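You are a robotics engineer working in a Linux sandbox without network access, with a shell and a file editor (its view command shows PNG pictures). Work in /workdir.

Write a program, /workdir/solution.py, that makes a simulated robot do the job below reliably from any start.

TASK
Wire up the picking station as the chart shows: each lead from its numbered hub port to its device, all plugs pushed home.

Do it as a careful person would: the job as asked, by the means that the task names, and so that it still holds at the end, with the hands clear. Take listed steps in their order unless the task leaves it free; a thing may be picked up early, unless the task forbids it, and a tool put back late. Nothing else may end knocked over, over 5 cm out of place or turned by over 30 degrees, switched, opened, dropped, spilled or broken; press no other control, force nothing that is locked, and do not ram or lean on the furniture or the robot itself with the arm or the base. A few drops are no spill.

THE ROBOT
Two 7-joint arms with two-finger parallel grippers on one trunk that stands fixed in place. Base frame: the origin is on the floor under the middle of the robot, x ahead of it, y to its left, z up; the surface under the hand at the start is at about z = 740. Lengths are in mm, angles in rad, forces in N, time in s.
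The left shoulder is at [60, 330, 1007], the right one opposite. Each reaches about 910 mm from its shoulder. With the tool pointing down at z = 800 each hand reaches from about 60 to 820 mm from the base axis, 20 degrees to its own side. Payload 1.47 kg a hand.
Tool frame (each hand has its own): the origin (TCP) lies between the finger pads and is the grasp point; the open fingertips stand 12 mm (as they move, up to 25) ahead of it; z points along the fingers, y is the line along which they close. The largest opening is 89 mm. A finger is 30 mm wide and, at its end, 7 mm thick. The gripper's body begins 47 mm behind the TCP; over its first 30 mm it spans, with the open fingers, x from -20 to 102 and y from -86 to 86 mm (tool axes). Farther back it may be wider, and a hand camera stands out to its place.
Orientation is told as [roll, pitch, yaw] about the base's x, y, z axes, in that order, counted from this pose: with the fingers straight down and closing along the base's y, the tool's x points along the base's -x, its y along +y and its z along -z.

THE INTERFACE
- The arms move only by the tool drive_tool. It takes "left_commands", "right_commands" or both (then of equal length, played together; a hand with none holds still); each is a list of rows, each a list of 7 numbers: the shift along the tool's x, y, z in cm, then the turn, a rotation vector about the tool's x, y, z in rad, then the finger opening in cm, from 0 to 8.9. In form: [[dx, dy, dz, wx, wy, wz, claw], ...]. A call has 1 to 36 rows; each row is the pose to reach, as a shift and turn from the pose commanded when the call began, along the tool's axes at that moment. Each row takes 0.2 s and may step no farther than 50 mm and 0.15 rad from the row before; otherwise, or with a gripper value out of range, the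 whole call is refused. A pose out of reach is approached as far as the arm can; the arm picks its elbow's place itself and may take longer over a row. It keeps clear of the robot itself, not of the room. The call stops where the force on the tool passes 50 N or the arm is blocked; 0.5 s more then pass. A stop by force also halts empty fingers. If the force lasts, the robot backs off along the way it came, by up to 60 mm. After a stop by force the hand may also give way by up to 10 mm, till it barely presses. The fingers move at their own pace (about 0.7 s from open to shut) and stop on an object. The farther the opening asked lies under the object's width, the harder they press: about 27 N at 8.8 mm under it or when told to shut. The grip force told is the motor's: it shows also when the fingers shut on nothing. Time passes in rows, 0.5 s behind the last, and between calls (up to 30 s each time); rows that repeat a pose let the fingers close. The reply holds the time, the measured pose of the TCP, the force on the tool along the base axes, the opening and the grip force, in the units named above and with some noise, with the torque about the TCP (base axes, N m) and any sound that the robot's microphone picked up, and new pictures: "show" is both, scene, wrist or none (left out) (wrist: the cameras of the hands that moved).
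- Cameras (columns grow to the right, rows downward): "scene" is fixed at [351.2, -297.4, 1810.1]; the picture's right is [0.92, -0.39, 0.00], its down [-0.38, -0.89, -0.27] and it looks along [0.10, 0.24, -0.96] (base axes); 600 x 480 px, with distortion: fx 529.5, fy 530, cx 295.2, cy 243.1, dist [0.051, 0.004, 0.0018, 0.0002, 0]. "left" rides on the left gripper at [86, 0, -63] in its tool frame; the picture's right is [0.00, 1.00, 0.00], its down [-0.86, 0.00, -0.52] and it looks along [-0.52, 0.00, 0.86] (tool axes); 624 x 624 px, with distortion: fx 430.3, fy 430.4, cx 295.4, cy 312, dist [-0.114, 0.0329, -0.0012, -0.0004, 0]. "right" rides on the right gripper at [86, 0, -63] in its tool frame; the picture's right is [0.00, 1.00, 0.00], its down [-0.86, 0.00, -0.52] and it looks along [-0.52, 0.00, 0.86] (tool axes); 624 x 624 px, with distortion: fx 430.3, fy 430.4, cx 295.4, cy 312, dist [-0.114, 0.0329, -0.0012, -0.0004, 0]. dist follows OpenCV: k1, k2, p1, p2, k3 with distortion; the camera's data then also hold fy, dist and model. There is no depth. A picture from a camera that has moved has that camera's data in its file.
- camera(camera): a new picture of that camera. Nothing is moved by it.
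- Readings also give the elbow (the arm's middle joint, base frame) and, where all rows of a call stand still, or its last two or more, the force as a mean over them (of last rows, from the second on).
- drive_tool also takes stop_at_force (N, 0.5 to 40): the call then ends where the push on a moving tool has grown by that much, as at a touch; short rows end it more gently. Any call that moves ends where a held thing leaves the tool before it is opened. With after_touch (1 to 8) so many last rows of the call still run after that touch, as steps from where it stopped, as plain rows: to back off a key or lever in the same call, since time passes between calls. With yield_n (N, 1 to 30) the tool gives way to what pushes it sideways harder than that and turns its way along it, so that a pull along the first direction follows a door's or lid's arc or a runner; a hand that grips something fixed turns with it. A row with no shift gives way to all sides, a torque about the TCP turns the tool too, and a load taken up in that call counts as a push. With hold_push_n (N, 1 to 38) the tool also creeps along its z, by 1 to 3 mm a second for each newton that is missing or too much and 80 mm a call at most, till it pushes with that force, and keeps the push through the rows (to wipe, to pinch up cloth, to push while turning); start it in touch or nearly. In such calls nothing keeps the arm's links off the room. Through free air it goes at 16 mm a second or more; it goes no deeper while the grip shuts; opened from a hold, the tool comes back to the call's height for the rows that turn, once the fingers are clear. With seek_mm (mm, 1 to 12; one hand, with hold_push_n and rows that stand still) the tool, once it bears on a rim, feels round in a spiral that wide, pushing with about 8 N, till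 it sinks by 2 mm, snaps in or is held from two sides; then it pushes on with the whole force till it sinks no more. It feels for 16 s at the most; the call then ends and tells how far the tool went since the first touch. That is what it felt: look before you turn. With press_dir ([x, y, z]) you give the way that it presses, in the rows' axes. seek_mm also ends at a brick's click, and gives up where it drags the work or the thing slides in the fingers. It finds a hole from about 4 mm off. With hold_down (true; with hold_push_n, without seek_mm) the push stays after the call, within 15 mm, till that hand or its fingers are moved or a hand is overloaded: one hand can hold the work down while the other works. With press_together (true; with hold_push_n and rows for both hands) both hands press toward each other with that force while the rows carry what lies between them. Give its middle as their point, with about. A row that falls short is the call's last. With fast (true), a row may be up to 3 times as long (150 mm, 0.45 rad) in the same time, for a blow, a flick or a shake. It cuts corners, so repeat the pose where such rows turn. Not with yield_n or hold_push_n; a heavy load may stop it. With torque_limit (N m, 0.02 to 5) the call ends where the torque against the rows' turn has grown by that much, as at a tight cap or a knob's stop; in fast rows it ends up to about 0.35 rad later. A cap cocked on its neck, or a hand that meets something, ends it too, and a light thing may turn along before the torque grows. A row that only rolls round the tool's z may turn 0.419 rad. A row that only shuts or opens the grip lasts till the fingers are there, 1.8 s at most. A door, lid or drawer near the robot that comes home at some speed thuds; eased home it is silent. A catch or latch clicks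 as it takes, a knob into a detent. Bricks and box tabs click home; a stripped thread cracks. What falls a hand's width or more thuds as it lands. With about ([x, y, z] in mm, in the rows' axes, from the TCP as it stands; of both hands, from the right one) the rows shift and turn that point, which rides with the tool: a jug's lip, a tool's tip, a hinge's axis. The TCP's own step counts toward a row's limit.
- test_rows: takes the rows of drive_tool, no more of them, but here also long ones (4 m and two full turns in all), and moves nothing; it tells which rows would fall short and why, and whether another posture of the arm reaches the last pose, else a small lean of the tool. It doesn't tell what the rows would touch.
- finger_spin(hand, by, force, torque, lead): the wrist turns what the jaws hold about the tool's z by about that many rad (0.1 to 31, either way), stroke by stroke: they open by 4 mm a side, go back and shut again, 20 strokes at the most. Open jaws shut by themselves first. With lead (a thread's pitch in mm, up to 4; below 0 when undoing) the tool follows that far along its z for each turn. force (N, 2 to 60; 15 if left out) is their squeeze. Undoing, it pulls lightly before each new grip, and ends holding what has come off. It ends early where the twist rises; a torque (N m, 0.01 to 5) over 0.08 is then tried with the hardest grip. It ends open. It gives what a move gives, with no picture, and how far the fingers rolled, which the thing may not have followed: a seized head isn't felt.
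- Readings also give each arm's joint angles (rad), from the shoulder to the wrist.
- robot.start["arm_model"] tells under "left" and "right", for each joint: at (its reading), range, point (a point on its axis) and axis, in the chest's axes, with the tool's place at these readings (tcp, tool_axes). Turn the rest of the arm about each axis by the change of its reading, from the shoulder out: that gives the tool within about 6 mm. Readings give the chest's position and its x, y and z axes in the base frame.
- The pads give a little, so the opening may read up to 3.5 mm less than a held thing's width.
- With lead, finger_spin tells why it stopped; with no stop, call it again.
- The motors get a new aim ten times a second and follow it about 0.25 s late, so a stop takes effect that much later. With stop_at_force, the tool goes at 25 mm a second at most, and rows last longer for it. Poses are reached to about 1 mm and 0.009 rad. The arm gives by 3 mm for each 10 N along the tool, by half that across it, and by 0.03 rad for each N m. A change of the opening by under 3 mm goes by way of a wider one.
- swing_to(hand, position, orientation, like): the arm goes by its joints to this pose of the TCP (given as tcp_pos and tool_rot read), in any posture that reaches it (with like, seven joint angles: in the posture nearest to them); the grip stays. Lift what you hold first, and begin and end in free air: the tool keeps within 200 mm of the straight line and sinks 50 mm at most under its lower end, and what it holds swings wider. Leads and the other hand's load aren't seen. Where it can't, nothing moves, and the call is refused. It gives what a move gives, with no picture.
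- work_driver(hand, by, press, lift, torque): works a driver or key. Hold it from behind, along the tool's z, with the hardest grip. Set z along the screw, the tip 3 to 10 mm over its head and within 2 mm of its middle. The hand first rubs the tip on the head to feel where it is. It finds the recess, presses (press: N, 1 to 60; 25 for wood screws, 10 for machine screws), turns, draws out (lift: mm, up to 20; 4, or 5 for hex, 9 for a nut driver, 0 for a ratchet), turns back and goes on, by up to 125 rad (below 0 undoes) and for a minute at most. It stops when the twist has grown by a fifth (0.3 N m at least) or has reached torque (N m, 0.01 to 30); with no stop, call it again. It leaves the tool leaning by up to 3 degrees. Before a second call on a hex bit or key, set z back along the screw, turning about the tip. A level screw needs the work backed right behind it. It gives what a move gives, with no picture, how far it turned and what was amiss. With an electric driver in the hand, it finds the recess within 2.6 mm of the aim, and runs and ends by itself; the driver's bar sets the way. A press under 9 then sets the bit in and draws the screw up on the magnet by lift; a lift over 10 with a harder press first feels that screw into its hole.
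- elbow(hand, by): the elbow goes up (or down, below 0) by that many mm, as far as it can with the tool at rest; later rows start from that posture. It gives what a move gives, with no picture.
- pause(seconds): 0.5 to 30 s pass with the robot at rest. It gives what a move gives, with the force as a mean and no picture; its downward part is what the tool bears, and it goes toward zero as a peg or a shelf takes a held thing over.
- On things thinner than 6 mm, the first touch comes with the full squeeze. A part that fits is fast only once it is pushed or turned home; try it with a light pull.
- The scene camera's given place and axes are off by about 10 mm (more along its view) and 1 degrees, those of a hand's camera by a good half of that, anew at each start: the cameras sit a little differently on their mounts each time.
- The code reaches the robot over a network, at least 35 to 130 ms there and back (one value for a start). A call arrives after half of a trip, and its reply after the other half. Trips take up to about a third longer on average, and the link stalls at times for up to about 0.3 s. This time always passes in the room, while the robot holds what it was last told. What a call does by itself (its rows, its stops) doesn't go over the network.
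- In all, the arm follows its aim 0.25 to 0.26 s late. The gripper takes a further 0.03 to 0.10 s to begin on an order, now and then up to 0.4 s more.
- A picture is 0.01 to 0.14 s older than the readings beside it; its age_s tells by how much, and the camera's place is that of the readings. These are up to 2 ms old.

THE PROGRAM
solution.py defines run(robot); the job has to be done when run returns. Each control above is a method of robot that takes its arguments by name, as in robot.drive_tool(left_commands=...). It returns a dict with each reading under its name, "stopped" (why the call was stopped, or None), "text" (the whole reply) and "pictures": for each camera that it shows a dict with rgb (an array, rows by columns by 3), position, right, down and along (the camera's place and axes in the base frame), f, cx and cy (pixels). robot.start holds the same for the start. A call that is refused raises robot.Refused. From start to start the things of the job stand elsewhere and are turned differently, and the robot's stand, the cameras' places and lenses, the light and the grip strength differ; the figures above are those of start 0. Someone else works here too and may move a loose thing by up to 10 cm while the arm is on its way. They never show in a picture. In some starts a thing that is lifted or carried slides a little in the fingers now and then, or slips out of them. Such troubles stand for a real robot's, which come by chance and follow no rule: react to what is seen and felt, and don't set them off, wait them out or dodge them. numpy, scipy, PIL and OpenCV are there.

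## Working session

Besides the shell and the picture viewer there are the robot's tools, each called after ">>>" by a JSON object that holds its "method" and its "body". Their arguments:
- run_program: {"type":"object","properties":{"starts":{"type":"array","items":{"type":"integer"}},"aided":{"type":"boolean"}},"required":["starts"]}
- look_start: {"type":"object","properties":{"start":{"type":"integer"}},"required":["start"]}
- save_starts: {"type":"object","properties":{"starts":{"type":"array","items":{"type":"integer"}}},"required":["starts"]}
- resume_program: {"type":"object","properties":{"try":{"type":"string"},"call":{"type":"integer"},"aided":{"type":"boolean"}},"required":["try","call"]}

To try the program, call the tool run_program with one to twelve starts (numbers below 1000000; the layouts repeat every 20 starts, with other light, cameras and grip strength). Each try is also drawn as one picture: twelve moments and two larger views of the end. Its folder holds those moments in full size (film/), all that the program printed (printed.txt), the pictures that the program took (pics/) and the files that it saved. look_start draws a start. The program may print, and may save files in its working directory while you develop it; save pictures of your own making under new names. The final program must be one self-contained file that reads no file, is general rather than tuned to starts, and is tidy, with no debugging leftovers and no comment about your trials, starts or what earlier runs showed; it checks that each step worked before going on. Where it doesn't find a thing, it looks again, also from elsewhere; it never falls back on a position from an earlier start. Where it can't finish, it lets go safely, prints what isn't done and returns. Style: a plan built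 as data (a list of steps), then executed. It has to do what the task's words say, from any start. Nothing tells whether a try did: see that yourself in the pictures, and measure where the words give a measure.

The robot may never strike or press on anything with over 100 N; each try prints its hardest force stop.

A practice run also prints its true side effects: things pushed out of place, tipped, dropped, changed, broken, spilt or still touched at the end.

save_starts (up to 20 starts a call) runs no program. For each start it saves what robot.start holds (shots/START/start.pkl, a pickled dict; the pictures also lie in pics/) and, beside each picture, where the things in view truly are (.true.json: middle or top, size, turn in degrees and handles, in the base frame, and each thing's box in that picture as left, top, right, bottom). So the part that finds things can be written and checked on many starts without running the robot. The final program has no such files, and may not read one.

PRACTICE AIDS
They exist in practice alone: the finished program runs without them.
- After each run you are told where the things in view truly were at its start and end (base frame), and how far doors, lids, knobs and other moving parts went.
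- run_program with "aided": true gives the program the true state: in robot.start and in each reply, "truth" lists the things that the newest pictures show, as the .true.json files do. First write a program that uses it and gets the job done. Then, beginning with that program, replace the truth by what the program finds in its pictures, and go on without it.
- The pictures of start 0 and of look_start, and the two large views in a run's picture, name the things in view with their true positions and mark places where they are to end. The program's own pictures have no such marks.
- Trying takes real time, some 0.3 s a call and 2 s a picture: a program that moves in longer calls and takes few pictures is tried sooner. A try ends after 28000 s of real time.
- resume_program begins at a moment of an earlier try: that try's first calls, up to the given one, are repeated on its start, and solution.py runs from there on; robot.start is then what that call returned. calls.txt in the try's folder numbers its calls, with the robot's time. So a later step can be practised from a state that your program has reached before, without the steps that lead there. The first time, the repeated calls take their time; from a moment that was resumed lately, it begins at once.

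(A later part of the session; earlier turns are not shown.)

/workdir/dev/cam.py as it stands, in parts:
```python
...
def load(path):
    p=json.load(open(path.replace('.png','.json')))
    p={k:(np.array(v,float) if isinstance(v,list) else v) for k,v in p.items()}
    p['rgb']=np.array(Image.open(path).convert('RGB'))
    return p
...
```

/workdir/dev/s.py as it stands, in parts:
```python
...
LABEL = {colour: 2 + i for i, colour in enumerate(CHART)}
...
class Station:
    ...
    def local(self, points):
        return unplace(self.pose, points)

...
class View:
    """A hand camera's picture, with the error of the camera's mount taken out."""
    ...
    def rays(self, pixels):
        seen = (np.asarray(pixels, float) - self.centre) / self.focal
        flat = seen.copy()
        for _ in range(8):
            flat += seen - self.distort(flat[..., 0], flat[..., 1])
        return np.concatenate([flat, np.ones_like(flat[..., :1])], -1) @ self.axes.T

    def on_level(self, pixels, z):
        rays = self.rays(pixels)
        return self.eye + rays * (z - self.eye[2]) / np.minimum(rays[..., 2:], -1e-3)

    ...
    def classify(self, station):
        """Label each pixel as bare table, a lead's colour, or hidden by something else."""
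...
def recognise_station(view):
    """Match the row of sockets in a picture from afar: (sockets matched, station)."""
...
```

View /workdir/start0/pics/000_scene.png

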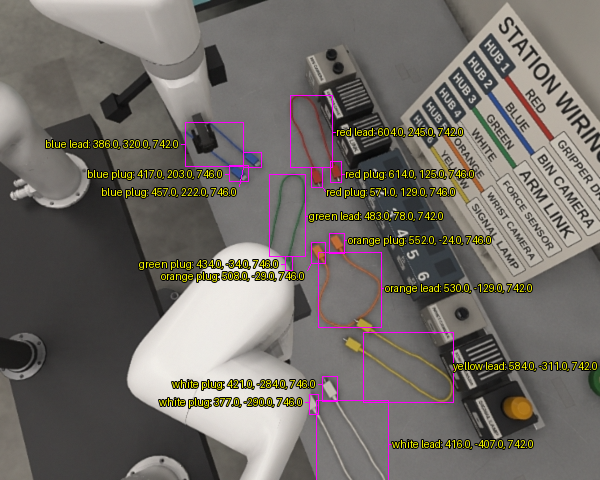

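View /workdir/v/a.png

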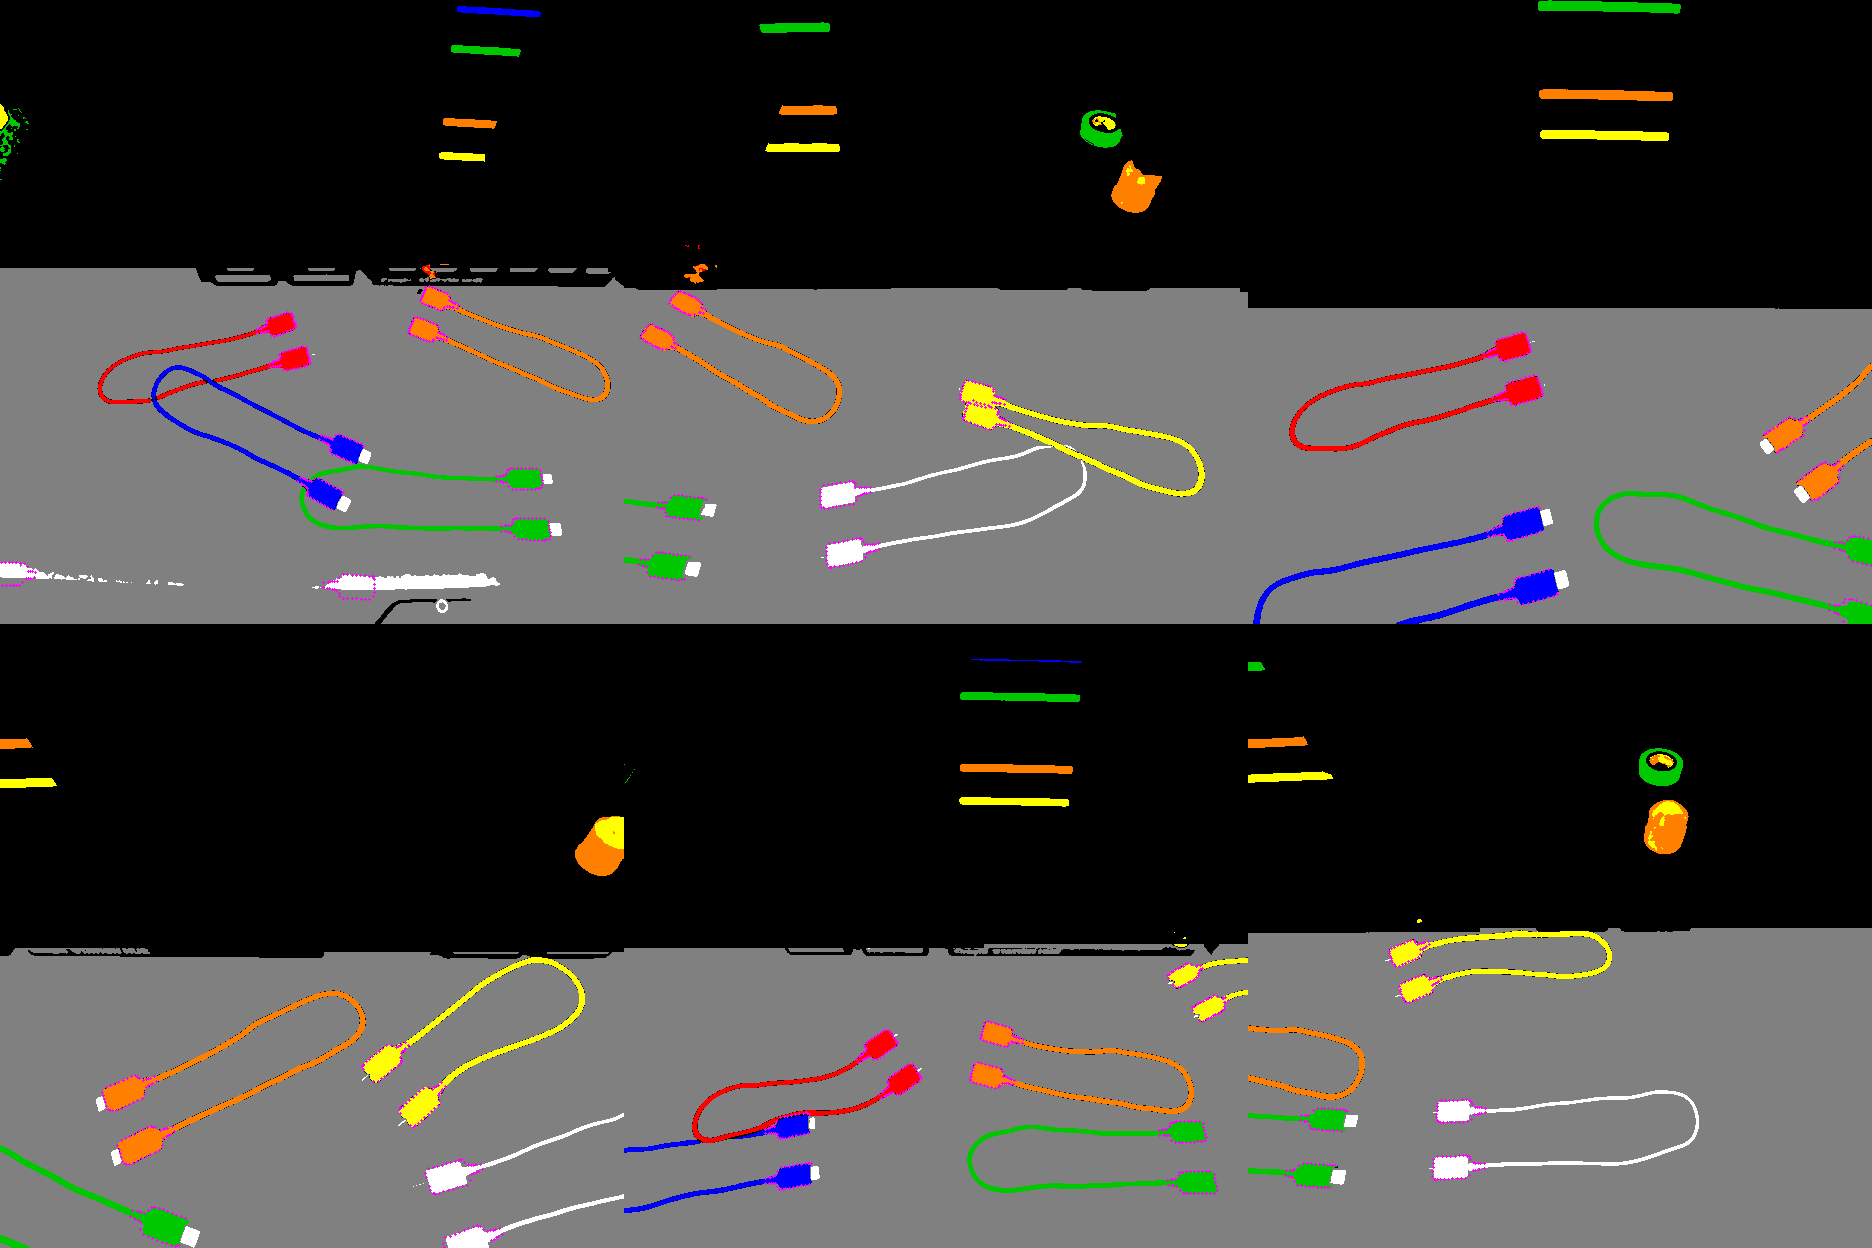

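```bash
cd /workdir; ls runs/005_start0 runs/005_start0/pics runs/005_start0/film; cat runs/005_start0/printed.txt | head -120; cat dev/mont.py; cat dev/kin.py; ls shots/0 shots/0/pics; cat shots/0/pics/*scene.true.json | head -c 2500
```

```text
runs/005_start0:
calls.txt
film
film.png
log.pkl
pics
printed.txt
solution.py

runs/005_start0/film:
00_0s.png
01_6s.png
02_11s.png
03_22s.png
04_28s.png
05_33s.png
06_39s.png
07_44s.png
08_50s.png
09_66s.png
10_68s.png
11_68s.png

runs/005_start0/pics:
000_left.json
000_left.png
000_right.json
000_right.png
000_scene.json
000_scene.png
003_left.json
003_left.png
006_left.json
006_left.png
009_left.json
009_left.png
013_right.json
013_right.png
016_right.json
016_right.png
017_right.json
017_right.png
022_right.json
022_right.png
025_right.json
025_right.png
026_right.json
026_right.png
028_right.json
028_right.png
030_right.json
030_right.png
030_scene.json
030_scene.png
053_right.json
053_right.png
054_right.json
054_right.png
054_scene.json
054_scene.png
time_s: 5.7
left_tcp_pos: [329.5, 131.0, 1020.5]
left_tool_rot: [0.005, -0.704, -0.962]
left_force: [-0.2, 0.1, -0.2]
left_mean force: [0.56, -0.01, 0.1]
left_wrist_torque: [0.03, 0.01, 0.0]
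left_width: 88.9
left_grasp_force: 0.1
left_joint angles: [1.223, -1.265, -0.695, 2.88, -0.754, 0.771, -3.004]
left_elbow: [0.3, 592.0, 1136.4]
right_tcp_pos: [399.8, -150.2, 999.5]
right_tool_rot: [-0.004, 0.004, 0.0]
right_force: [0.1, 0.9, 0.4]
right_mean force: [-0.24, 0.02, -0.09]
right_wrist_torque: [-0.01, 0.01, -0.02]
right_width: 26.0
right_grasp_force: 0.0
right_joint angles: [1.115, -0.361, -0.555, 2.251, -0.201, 1.213, -2.477]
right_elbow: [56.6, -396.4, 1296.2]
left joints allow a turn about the tool's z of: [0.349, -6.283]
chest position: [-0.1, -0.0, 1007.0]
chest axes: [[1.0, 0.0, 0.0], [0.0, 1.0, 0.0], [0.0, 0.0, 1.0]]
['left hand out of reach, approached as far as the arm can: row 4 (row 4: joint 2, 7 at its end (1 is at the shoulder); short by 3.0 mm and 0.052 rad)']
['left hand out of reach, approached as far as the arm can: row 1 (row 1: joint 2, 7 at its end (1 is at the shoulder); short by 6.0 mm and 0.14 rad)']
down [ 425.4 -317.   768.2] [-0.002  0.002 -1.431] F [0.8 0.1 0. ] T [-0.04, 0.02, 0.01] w 11.6 0.1 {}
grip [ 425.3 -316.8  768.2] [-0.002  0.002 -1.431] F [0.01 0.22 0.3 ] T [0.0, 0.0, -0.01] w 7.5 27.2 {}
lift [ 425.4 -316.2  782.4] [-0.002  0.002 -1.429] F [0.6 0.  0. ] T [-0.03, 0.02, -0.01] w 7.5 27.0 {}
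down [ 376.7 -296.4  768.7] [-0.005  0.005 -1.434] F [-0.2 -0.1 -0.3] T [0.02, -0.03, 0.0] w 28.4 0.1 {}
grip [ 376.9 -295.9  768.6] [-0.005  0.003 -1.433] F [-0.13 -0.14  0.  ] T [0.0, 0.01, 0.01] w 17.1 27.0 {}
pre [ 607.  -345.1  807. ] [ 0.     0.    -3.145] F [-0.3 -0.1 -1. ] T [-0.04, 0.0, -0.03] w 17.1 27.3 {}
STOP stopped in row 19 (right hand): the force on the tool changed by as much as was asked; the commanded pose now lies on the row's line, as far along as the tool got
in [ 627.7 -344.9  807.5] [-1.000e-03 -1.000e-02 -3.145e+00] F [-0.9 -0.1 -0.4] T [0.03, -0.02, -0.01] w 17.1 26.9 {'heard': 'snap'}
out [ 627.7 -344.9  807.5] [-1.000e-03 -8.000e-03 -3.145e+00] F [ 2.27 -0.48 -0.71] T [-0.05, -0.02, -0.01] w 17.1 27.3 {}
out [ 627.6 -344.9  807.4] [-2.000e-03 -7.000e-03 -3.145e+00] F [ 5.92 -0.27 -2.38] T [0.01, -0.08, 0.0] w 17.1 26.5 {}
out [ 625.9 -345.   807.3] [-1.000e-03 -5.000e-03 -3.145e+00] F [ 7.86 -0.7  -3.1 ] T [-0.04, -0.15, -0.02] w 17.1 26.9 {}
out [ 624.5 -345.   807.3] [-1.000e-03 -5.000e-03 -3.145e+00] F [ 7.88 -1.07 -3.28] T [-0.01, -0.11, -0.03] w 17.1 27.0 {}
out [ 621.4 -345.1  807.6] [-2.000e-03 -9.000e-03 -3.145e+00] F [ 4.16 -0.81 -2.07] T [0.0, -0.02, -0.01] w 17.1 27.0 {}
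out [ 619.8 -344.9  807.6] [-2.000e-03 -9.000e-03 -3.145e+00] F [ 2.57 -0.58 -1.02] T [-0.01, -0.04, -0.05] w 17.1 26.8 {}
out [ 618.6 -345.   807.3] [-2.000e-03 -7.000e-03 -3.145e+00] F [ 2.31 -0.3   0.72] T [0.02, -0.08, 0.0] w 16.9 26.8 {}
out [ 615.4 -345.3  807.2] [-2.000e-03 -1.200e-02 -3.145e+00] F [-0.22 -0.09  0.05] T [-0.01, 0.0, -0.03] w 16.9 26.8 {'heard': 'pop'}
out [ 614.4 -344.8  806.9] [-2.000e-03 -1.200e-02 -3.145e+00] F [0.12 0.33 0.07] T [0.01, -0.01, -0.01] w 16.9 27.1 {}
out [ 613.3 -345.4  806.9] [-2.000e-03 -1.200e-02 -3.145e+00] F [-0.34 -0.3  -0.19] T [-0.04, 0.0, 0.01] w 16.9 27.2 {}
out [ 611.7 -344.9  806.9] [-2.000e-03 -1.200e-02 -3.145e+00] F [-0.29 -0.06 -0.37] T [0.03, -0.01, 0.02] w 16.9 27.5 {}
out [ 610.7 -345.6  806.6] [-2.000e-03 -1.200e-02 -3.145e+00] F [-0.27 -0.2  -0.07] T [-0.01, -0.03, 0.01] w 16.9 27.2 {}
pre [ 607.  -344.3  809.3] [ 2.000e-03 -4.000e-03 -3.145e+00] F [ 0.2 -1.7 -0.4] T [-0.01, 0.0, -0.01] w 16.9 26.7 {}
STOP stopped in row 19 (right hand): the force on the tool changed by as much as was asked; the commanded pose now lies on the row's line, as far along as the tool got
in [ 627.6 -345.2  807.6] [-2.000e-03 -1.300e-02 -3.142e+00] F [-1.2  0.  -0.3] T [-0.01, -0.02, -0.02] w 16.9 26.7 {'heard': 'snap'}
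STOP stopped in row 3 (right hand): it sank and bears again, or is held from two sides; the commanded pose is now the measured one
seek [ 628.4 -345.2  808.4] [-0.014 -0.052 -3.15 ] F [-8.17 -0.14  1.39] T [-0.01, -0.05, 0.08] w 16.9 27.3 {}
time_s: 65.9
left_tcp_pos: [325.9, 150.8, 1023.9]
left_tool_rot: [0.002, -0.565, -1.447]
left_force: [0.0, -0.6, 0.0]
left_mean force: [0.06, -0.04, -0.03]
left_wrist_torque: [-0.03, 0.04, -0.02]
left_width: 88.9
left_grasp_force: 0.1
left_joint angles: [2.117, -2.018, -0.728, 2.562, -1.133, 1.826, -3.065]
left_elbow: [235.2, 551.9, 915.8]
right_tcp_pos: [628.4, -345.2, 808.4]
right_tool_rot: [-0.014, -0.052, 3.133]
right_force: [-2.0, -0.3, -1.0]
right_mean force: [-8.17, -0.14, 1.39]
right_wrist_torque: [-0.01, -0.05, 0.08]
right_width: 16.9
right_grasp_force: 27.3
right_joint angles: [0.625, 0.733, -0.805, 1.714, 0.614, 1.025, -0.405]
right_elbow: [265.4, -231.1, 1200.0]
right joints allow a turn about the tool's z of: [3.665, -3.665]
the right tool went since the first touch: [0.7, -0.1, 0.8]
chest position: [-0.1, -0.0, 1007.0]
chest axes: [[1.0, 0.0001, 0.0], [-0.0001, 1.0, 0.0], [0.0, 0.0, 1.0]]
stopped in row 3 (right hand): it sank and bears again, or is held from two sides; the commanded pose is now the measured one
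open [ 629.  -344.8  807.9] [-0.014 -0.052 -3.159] F [-0.47 -0.01  0.06] T [-0.02, -0.01, 0.02] w 28.1 0.1 {}
import sys
from PIL import Image, ImageDraw
def mont(ims,out,cols=3,labels=None):
    w,h=ims[0].size
    rows=(len(ims)+cols-1)//cols
    M=Image.new('RGB',(w*cols,h*rows))
    for k,im in enumerate(ims):
        M.paste(im,(k%cols*w,k//cols*h))
        if labels: ImageDraw.Draw(M).text((k%cols*w+3,k//cols*h+3),str(labels[k]),fill=(255,255,0))
    M.save(out)
if __name__=='__main__':
    out,cols,size=sys.argv[1],int(sys.argv[2]),int(sys.argv[3])
    ims=[]
    for f in sys.argv[4:]:
        im=Image.open(f).convert('RGB')
        if im.size[0]==im.size[1]: im=im.rotate(180)
        ims.append(im.resize((size,size*im.size[1]//im.size[0]),Image.LANCZOS))
    mont(ims,out,cols,[f.split('/')[-1] for f in sys.argv[4:]])
import numpy as np
from scipy.spatial.transform import Rotation as Rot
def fk(m,q,chest=np.array([0,0,1007.])):
    R=np.eye(3);t=np.zeros(3);pts=[];ax=[]
    for a,p,q0,qi in zip(m['axis'],m['point'],m['at'],q):
        a=np.array(a)/np.linalg.norm(a);p=np.array(p)
        pts.append(R@p+t+chest);ax.append(R@a)
        Ri=Rot.from_rotvec(a*(qi-q0)).as_matrix()
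        t=t+R@(p-Ri@p);R=R@Ri
    return R@np.array(m['tcp'])+t+chest,R@np.array(m['tool_axes']).T,np.array(pts),np.array(ax)
shots/0:
pics
start.pkl

shots/0/pics:
000_left.json
000_left.png
000_left.true.json
000_right.json
000_right.png
000_right.true.json
000_scene.json
000_scene.png
000_scene.true.json
{"time_s": 0.0, "things": [{"name": "blue lead", "centre": [386.0, 320.0, 742.0], "corners": [[336.0, 382.0, 742.0], [408.0, 223.0, 746.0], [447.0, 242.0, 746.0], [369.0, 401.0, 742.0]], "top_z": 746.0, "box": [185, 122, 243, 166]}, {"name": "blue plug", "centre": [417.0, 203.0, 746.0], "size": [17.0, 13.0, 47.0], "yaw": -154.0, "tilt": 90, "foot_top_z": [740.0, 753.0], "box": [229, 165, 248, 181]}, {"name": "blue plug", "centre": [457.0, 222.0, 746.0], "size": [17.0, 13.0, 47.0], "yaw": -154.0, "tilt": 90, "foot_top_z": [740.0, 753.0], "box": [243, 152, 261, 167]}, {"name": "red lead", "centre": [604.0, 245.0, 742.0], "corners": [[573.0, 150.0, 746.0], [616.0, 146.0, 746.0], [627.0, 321.0, 742.0], [596.0, 327.0, 742.0]], "top_z": 746.0, "box": [290, 95, 332, 167]}, {"name": "red plug", "centre": [571.0, 129.0, 746.0], "size": [17.0, 13.0, 48.0], "yaw": 175.0, "tilt": 90, "foot_top_z": [740.0, 753.0], "box": [311, 167, 322, 187]}, {"name": "red plug", "centre": [614.0, 125.0, 746.0], "size": [17.0, 13.0, 48.0], "yaw": 175.0, "tilt": 90, "foot_top_z": [740.0, 753.0], "box": [330, 161, 341, 182]}, {"name": "green lead", "centre": [483.0, 78.0, 742.0], "corners": [[411.0, 10.0, 746.0], [447.0, -15.0, 746.0], [539.0, 141.0, 742.0], [511.0, 156.0, 742.0]], "top_z": 746.0, "box": [269, 174, 305, 256]}, {"name": "green plug", "centre": [397.0, -10.0, 746.0], "size": [17.0, 13.0, 51.0], "yaw": 146.0, "tilt": 90, "foot_top_z": [740.0, 753.0]}, {"name": "green plug", "centre":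 [434.0, -34.0, 746.0], "size": [17.0, 13.0, 51.0], "yaw": 146.0, "tilt": 90, "foot_top_z": [740.0, 753.0], "box": [285, 256, 292, 270]}, {"name": "orange lead", "centre": [530.0, -129.0, 742.0], "corners": [[465.0, -133.0, 742.0], [500.0, -189.0, 742.0], [598.0, -138.0, 742.0], [554.0, -45.0, 746.0]], "top_z": 746.0, "box": [318, 252, 381, 327]}, {"name": "orange plug", "centre": [508.0, -29.0, 746.0], "size": [17.0, 13.0, 47.0], "yaw": 7.0, "tilt": 90, "foot_top_z": [740.0, 753.0], "box": [311, 242, 325, 263]}, {"name": "orange plug", "centre": [552.0, -24.0, 746.0], "size": [17.0, 13.0, 47.0], "yaw": 7.0, "tilt": 90, "foot_top_z": [740.0, 753.0], "box": [329, 233, 344, 253]}, {"name": "white lead", "centre": [416.0, -407.0, 742.0], "corners": [[381.0, -314.0, 746.0], [413.0, -489.0, 742.0], [448.0, -484.0, 742.0], [424.0, -308.0, 746.0]], "top_z": 746.0, "box": [316, 400, 388, 489]}, {"name": "white plug", "centre": [377.0, -290.0, 746.0], "size": [17.0, 13.0, 52.0], "yaw": 8.0, "tilt": 90, 
```

```bash
cd /workdir/dev; python3 mont.py ../v/a.png 4 480 ../runs/005_start0/pics/0{06,09}_left.png ../runs/005_start0/pics/0{13,16,17,22,25,26,28,30,53,54}_right.png; python3 -c "
import pickle
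S=pickle.load(open('../shots/0/start.pkl','rb'))
print(S.keys()); print(S['pictures']['left'].keys()); print(S['arm_model']['left']); print(S['arm_model']['right'])"
```

```text
dict_keys(['stopped', 'text', 'time_s', 'left_tcp_pos', 'left_tool_rot', 'left_force', 'left_wrist_torque', 'left_width', 'left_grasp_force', 'left_joint angles', 'left_elbow', 'right_tcp_pos', 'right_tool_rot', 'right_force', 'right_wrist_torque', 'right_width', 'right_grasp_force', 'right_joint angles', 'right_elbow', 'chest position', 'chest axes', 'pictures', 'arm_model'])
dict_keys(['position', 'right', 'down', 'along', 'f', 'cx', 'cy', 'fy', 'dist', 'model', 'age_s', 'rgb'])
{'at': [1.05086, -0.42918, -0.37734, 2.0073, -0.15411, 1.53694, -2.43142], 'range': [[-3.05433, 3.05433], [-2.02458, 2.05949], [-3.05433, 3.05433], [-0.05236, 3.15905], [-3.05433, 3.05433], [-1.65806, 3.10669], [-3.05433, 3.05433]], 'point': [[60.0, 330.0, 0.0], [60.0, 330.0, 0.0], [-0.6, 435.8, 266.4], [38.3, 406.9, 286.7], [307.5, 191.1, 351.7], [307.5, 191.1, 351.7], [365.1, 141.5, 254.7]], 'axis': [[0.0, 0.0, -1.0], [0.8678, 0.4968, 0.0], [0.2068, -0.3612, -0.9093], [0.6404, 0.7526, -0.1533], [-0.7578, 0.6517, 0.0338], [0.652, 0.7582, 0.0001], [-0.0001, -0.0001, 1.0]], 'slides': [False, False, False, False, False, False, False], 'tcp': [365.1, 141.5, 104.9], 'tool_axes': [[-1.0, 0.0, -0.0001], [0.0, 1.0, 0.0001], [0.0001, 0.0001, -1.0]]}
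{'at': [1.09624, -0.5873, -0.42359, 2.07973, -0.23021, 1.6064, -2.41257], 'range': [[-3.05433, 3.05433], [-2.02458, 2.05949], [-3.05433, 3.05433], [-0.05236, 3.15905], [-3.05433, 3.05433], [-1.65806, 3.10669], [-3.05433, 3.05433]], 'point': [[60.0, -330.0, 0.0], [60.0, -330.0, 0.0], [-14.2, -474.4, 243.9], [23.2, -448.9, 270.4], [288.3, -235.8, 358.0], [288.3, -235.8, 358.0], [345.0, -185.2, 261.0]], 'axis': [[0.0, 0.0, 1.0], [-0.8895, 0.457, 0.0], [-0.2532, -0.4929, 0.8324], [-0.6546, 0.7209, 0.2278], [0.7454, 0.6656, 0.0355], [-0.666, 0.7459, -0.0002], [0.0002, -0.0002, -1.0]], 'slides': [False, False, False, False, False, False, False], 'tcp': [345.0, -185.3, 111.2], 'tool_axes': [[-1.0, 0.0001, -0.0002], [0.0001, 1.0, -0.0002], [0.0002, -0.0002, -1.0]]}
```

View /workdir/v/a.png

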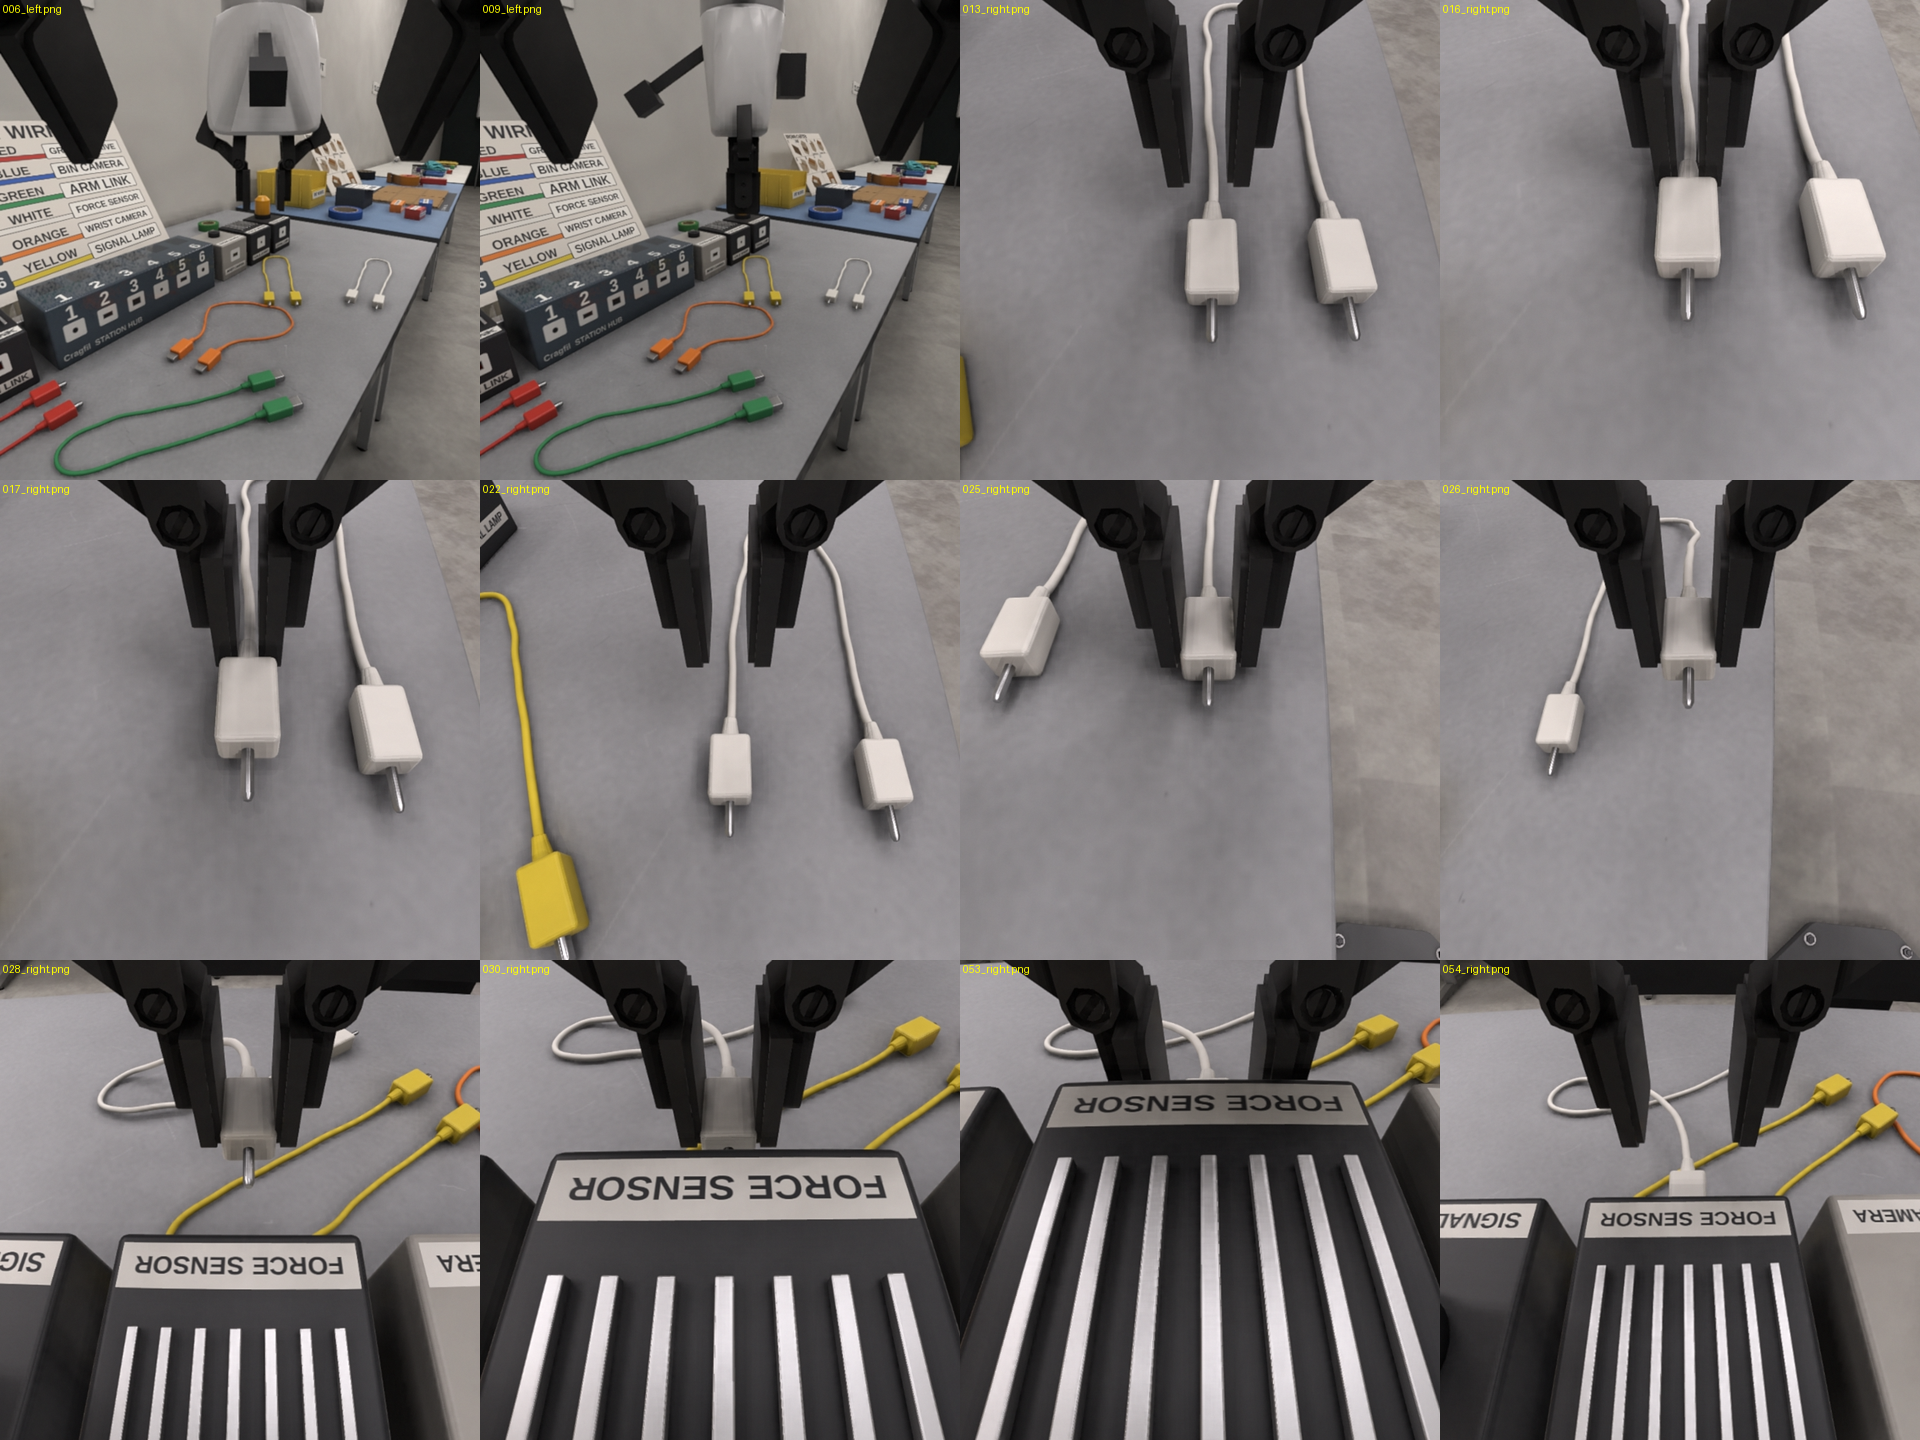

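```bash
cd /workdir/dev; cat > t2.py <<'E'
import pickle
from s import *
np.set_printoptions(precision=1,suppress=True,linewidth=200)
def tri(vs,ps):
    A=np.zeros((3,3));b=np.zeros(3)
    for v,p in zip(vs,ps):
        d=v.rays(p);d/=np.linalg.norm(d);M=np.eye(3)-np.outer(d,d);A+=M;b+=M@v.eye
    return np.linalg.solve(A,b)
for i in range(20):
    S=pickle.load(open(f'../shots/{i}/start.pkl','rb'))
    V=[View(S['pictures'][s]) for s in ('left','right')]
    sc,st=max([recognise_station(v) for v in V],key=lambda a:a[0])
    out=[]
    for c in ('yellow','orange','green'):
        ps=[]
        for v in V:
            if v.labels is None: v.classify(st)
            n,l,s,ce=cv2.connectedComponentsWithStats((v.labels==LABEL[c]).astype(np.uint8))
            k=[j for j in range(1,n) if s[j,2]>50 and s[j,2]>3*s[j,3] and s[j,4]>0.35*s[j,2]*s[j,3] and st.local(v.on_level(ce[j],740))[0]>100]
            if k: ps.append(ce[k[0]])
        if len(ps)==2: out.append((c,st.local(tri(V,ps))))
    print(i,st.pose[:2],np.array(S['left_tcp_pos']),S['left_tool_rot'],np.array(S['right_tcp_pos']),S['right_tool_rot'],*[f'{c[0]}{p}' for c,p in out])
E
python3 t2.py
```

```text
0 [646.8 -49. ] [ 365.1  141.4 1112. ] [0.0, 0.0, 0.0] [ 345.1 -185.4 1118. ] [0.0, 0.0, 0.0] y[164.8  54.8  65.9] o[180.7  58.9 103.7] g[222.   63.  173.4]
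1 [650.6 -57.7] [ 435.8  156.3 1037.9] [0.0, 0.0, 0.0] [ 416.2 -261.8 1122.4] [0.0, 0.0, 0.0]
2 [597.6 -55.5] [ 375.1  112.3 1119.6] [0.0, 0.0, 0.0] [ 378.2 -266.  1083.4] [0.0, 0.0, 0.002]
3 [611.7  58.3] [ 390.9  248.  1092.4] [0.0, 0.0, 0.0] [ 435.9 -155.5 1064.4] [0.0, -0.002, 0.0] o[254.9 -18.9  41.3] g[281.8 -21.9 137.5]
4 [550.    2.7] [ 421.5  190.9 1033.4] [0.0, 0.0, 0.0] [ 439.6 -144.5 1034.9] [0.0, 0.0, 0.0] y[150.  159.6  87.2]
5 [535.5 -48. ] [ 386.    66.5 1083.4] [0.0, 0.0, 0.0] [ 338.2 -197.6 1115.6] [0.0, 0.0, 0.0] y[191.7  51.3  47.3] o[227.   51.   75.1] g[257.4  57.6 158.6]
6 [ 503.  -307.7] [ 462.3   20.5 1120. ] [0.0, -0.002, 0.002] [ 440.3 -425.  1058.7] [0.0, -0.002, 0.002] y[136.6 246.6  53. ] o[157.3 250.6  89.3]
7 [ 496.7 -106.4] [ 384.9   72.2 1109.4] [0.0, 0.0, 0.0] [ 373.6 -273.1 1100.8] [0.0, 0.0, 0.0] y[182.5 160.5  65.5] o[189.1 159.1 112. ] g[215.9 156.4 187.6]
8 [554.5 -92.5] [ 380.8   91.3 1077.6] [0.0, 0.0, 0.0] [ 391.1 -247.3 1052. ] [0.0, 0.0, 0.0]
9 [589.8 -51.8] [ 432.2  165.8 1065.1] [0.0, 0.0, 0.0] [ 380.7 -262.5 1070.5] [0.0, 0.0, 0.002]
10 [585.9  -2.9] [ 445.5  125.2 1047.4] [0.0, 0.0, 0.0] [ 410.2 -214.2 1094.3] [0.0, 0.0, 0.0] g[293.7 -30.7 138.6]
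11 [598.2 -40.9] [ 371.1  125.  1117. ] [0.0, 0.0, 0.0] [ 393.3 -243.8 1091.5] [0.0, 0.0, 0.001]
12 [543.8 -98.1] [ 460.9   40.9 1026.9] [0.0, 0.0, 0.002] [ 359.  -292.  1086.3] [0.0, 0.0, 0.002] g[280.3  29.8 140.8]
13 [539.8 -51.3] [ 378.9   97.8 1104.9] [0.0, 0.0, 0.0] [ 396.7 -237.9 1055.7] [0.0, 0.0, 0.0]
14 [540.2   1.7] [ 442.8  135.3 1062.9] [0.0, 0.0, 0.0] [ 415.  -204.9 1030.1] [0.0, 0.0, 0.0]
15 [634.5 -92.1] [ 382.4   84.5 1113.7] [0.0, 0.0, 0.0] [ 467.4 -315.7 1039.6] [0.0, 0.0, 0.0] y[223.  -14.2  34.1] o[229.9 -15.3  81.8] g[245.2 -11.3 167.5]
16 [588.8 -59.2] [ 480.   106.9 1018.6] [0.0, 0.0, 0.0] [ 391.  -247.2 1111.7] [0.0, 0.0, 0.001]
17 [591.8 -56.5] [ 434.7  158.6 1054.3] [0.0, 0.0, 0.0] [ 407.7 -219.  1079. ] [0.0, 0.0, 0.0] g[312.9  23.4 136.9]
18 [588.9 -92.7] [ 446.4  121.2 1045.7] [0.0, 0.0, 0.0] [ 454.7 -380.1 1063.4] [0.0, 0.0, 0.0]
19 [ 541.8 -148. ] [ 391.3  -17.3 1102.6] [0.0, 0.0, 0.0] [ 385.  -451.8 1075.5] [0.0, 0.0, 0.0] y[180.4  51.8  65.3] o[196.5  51.8 102.9]
```

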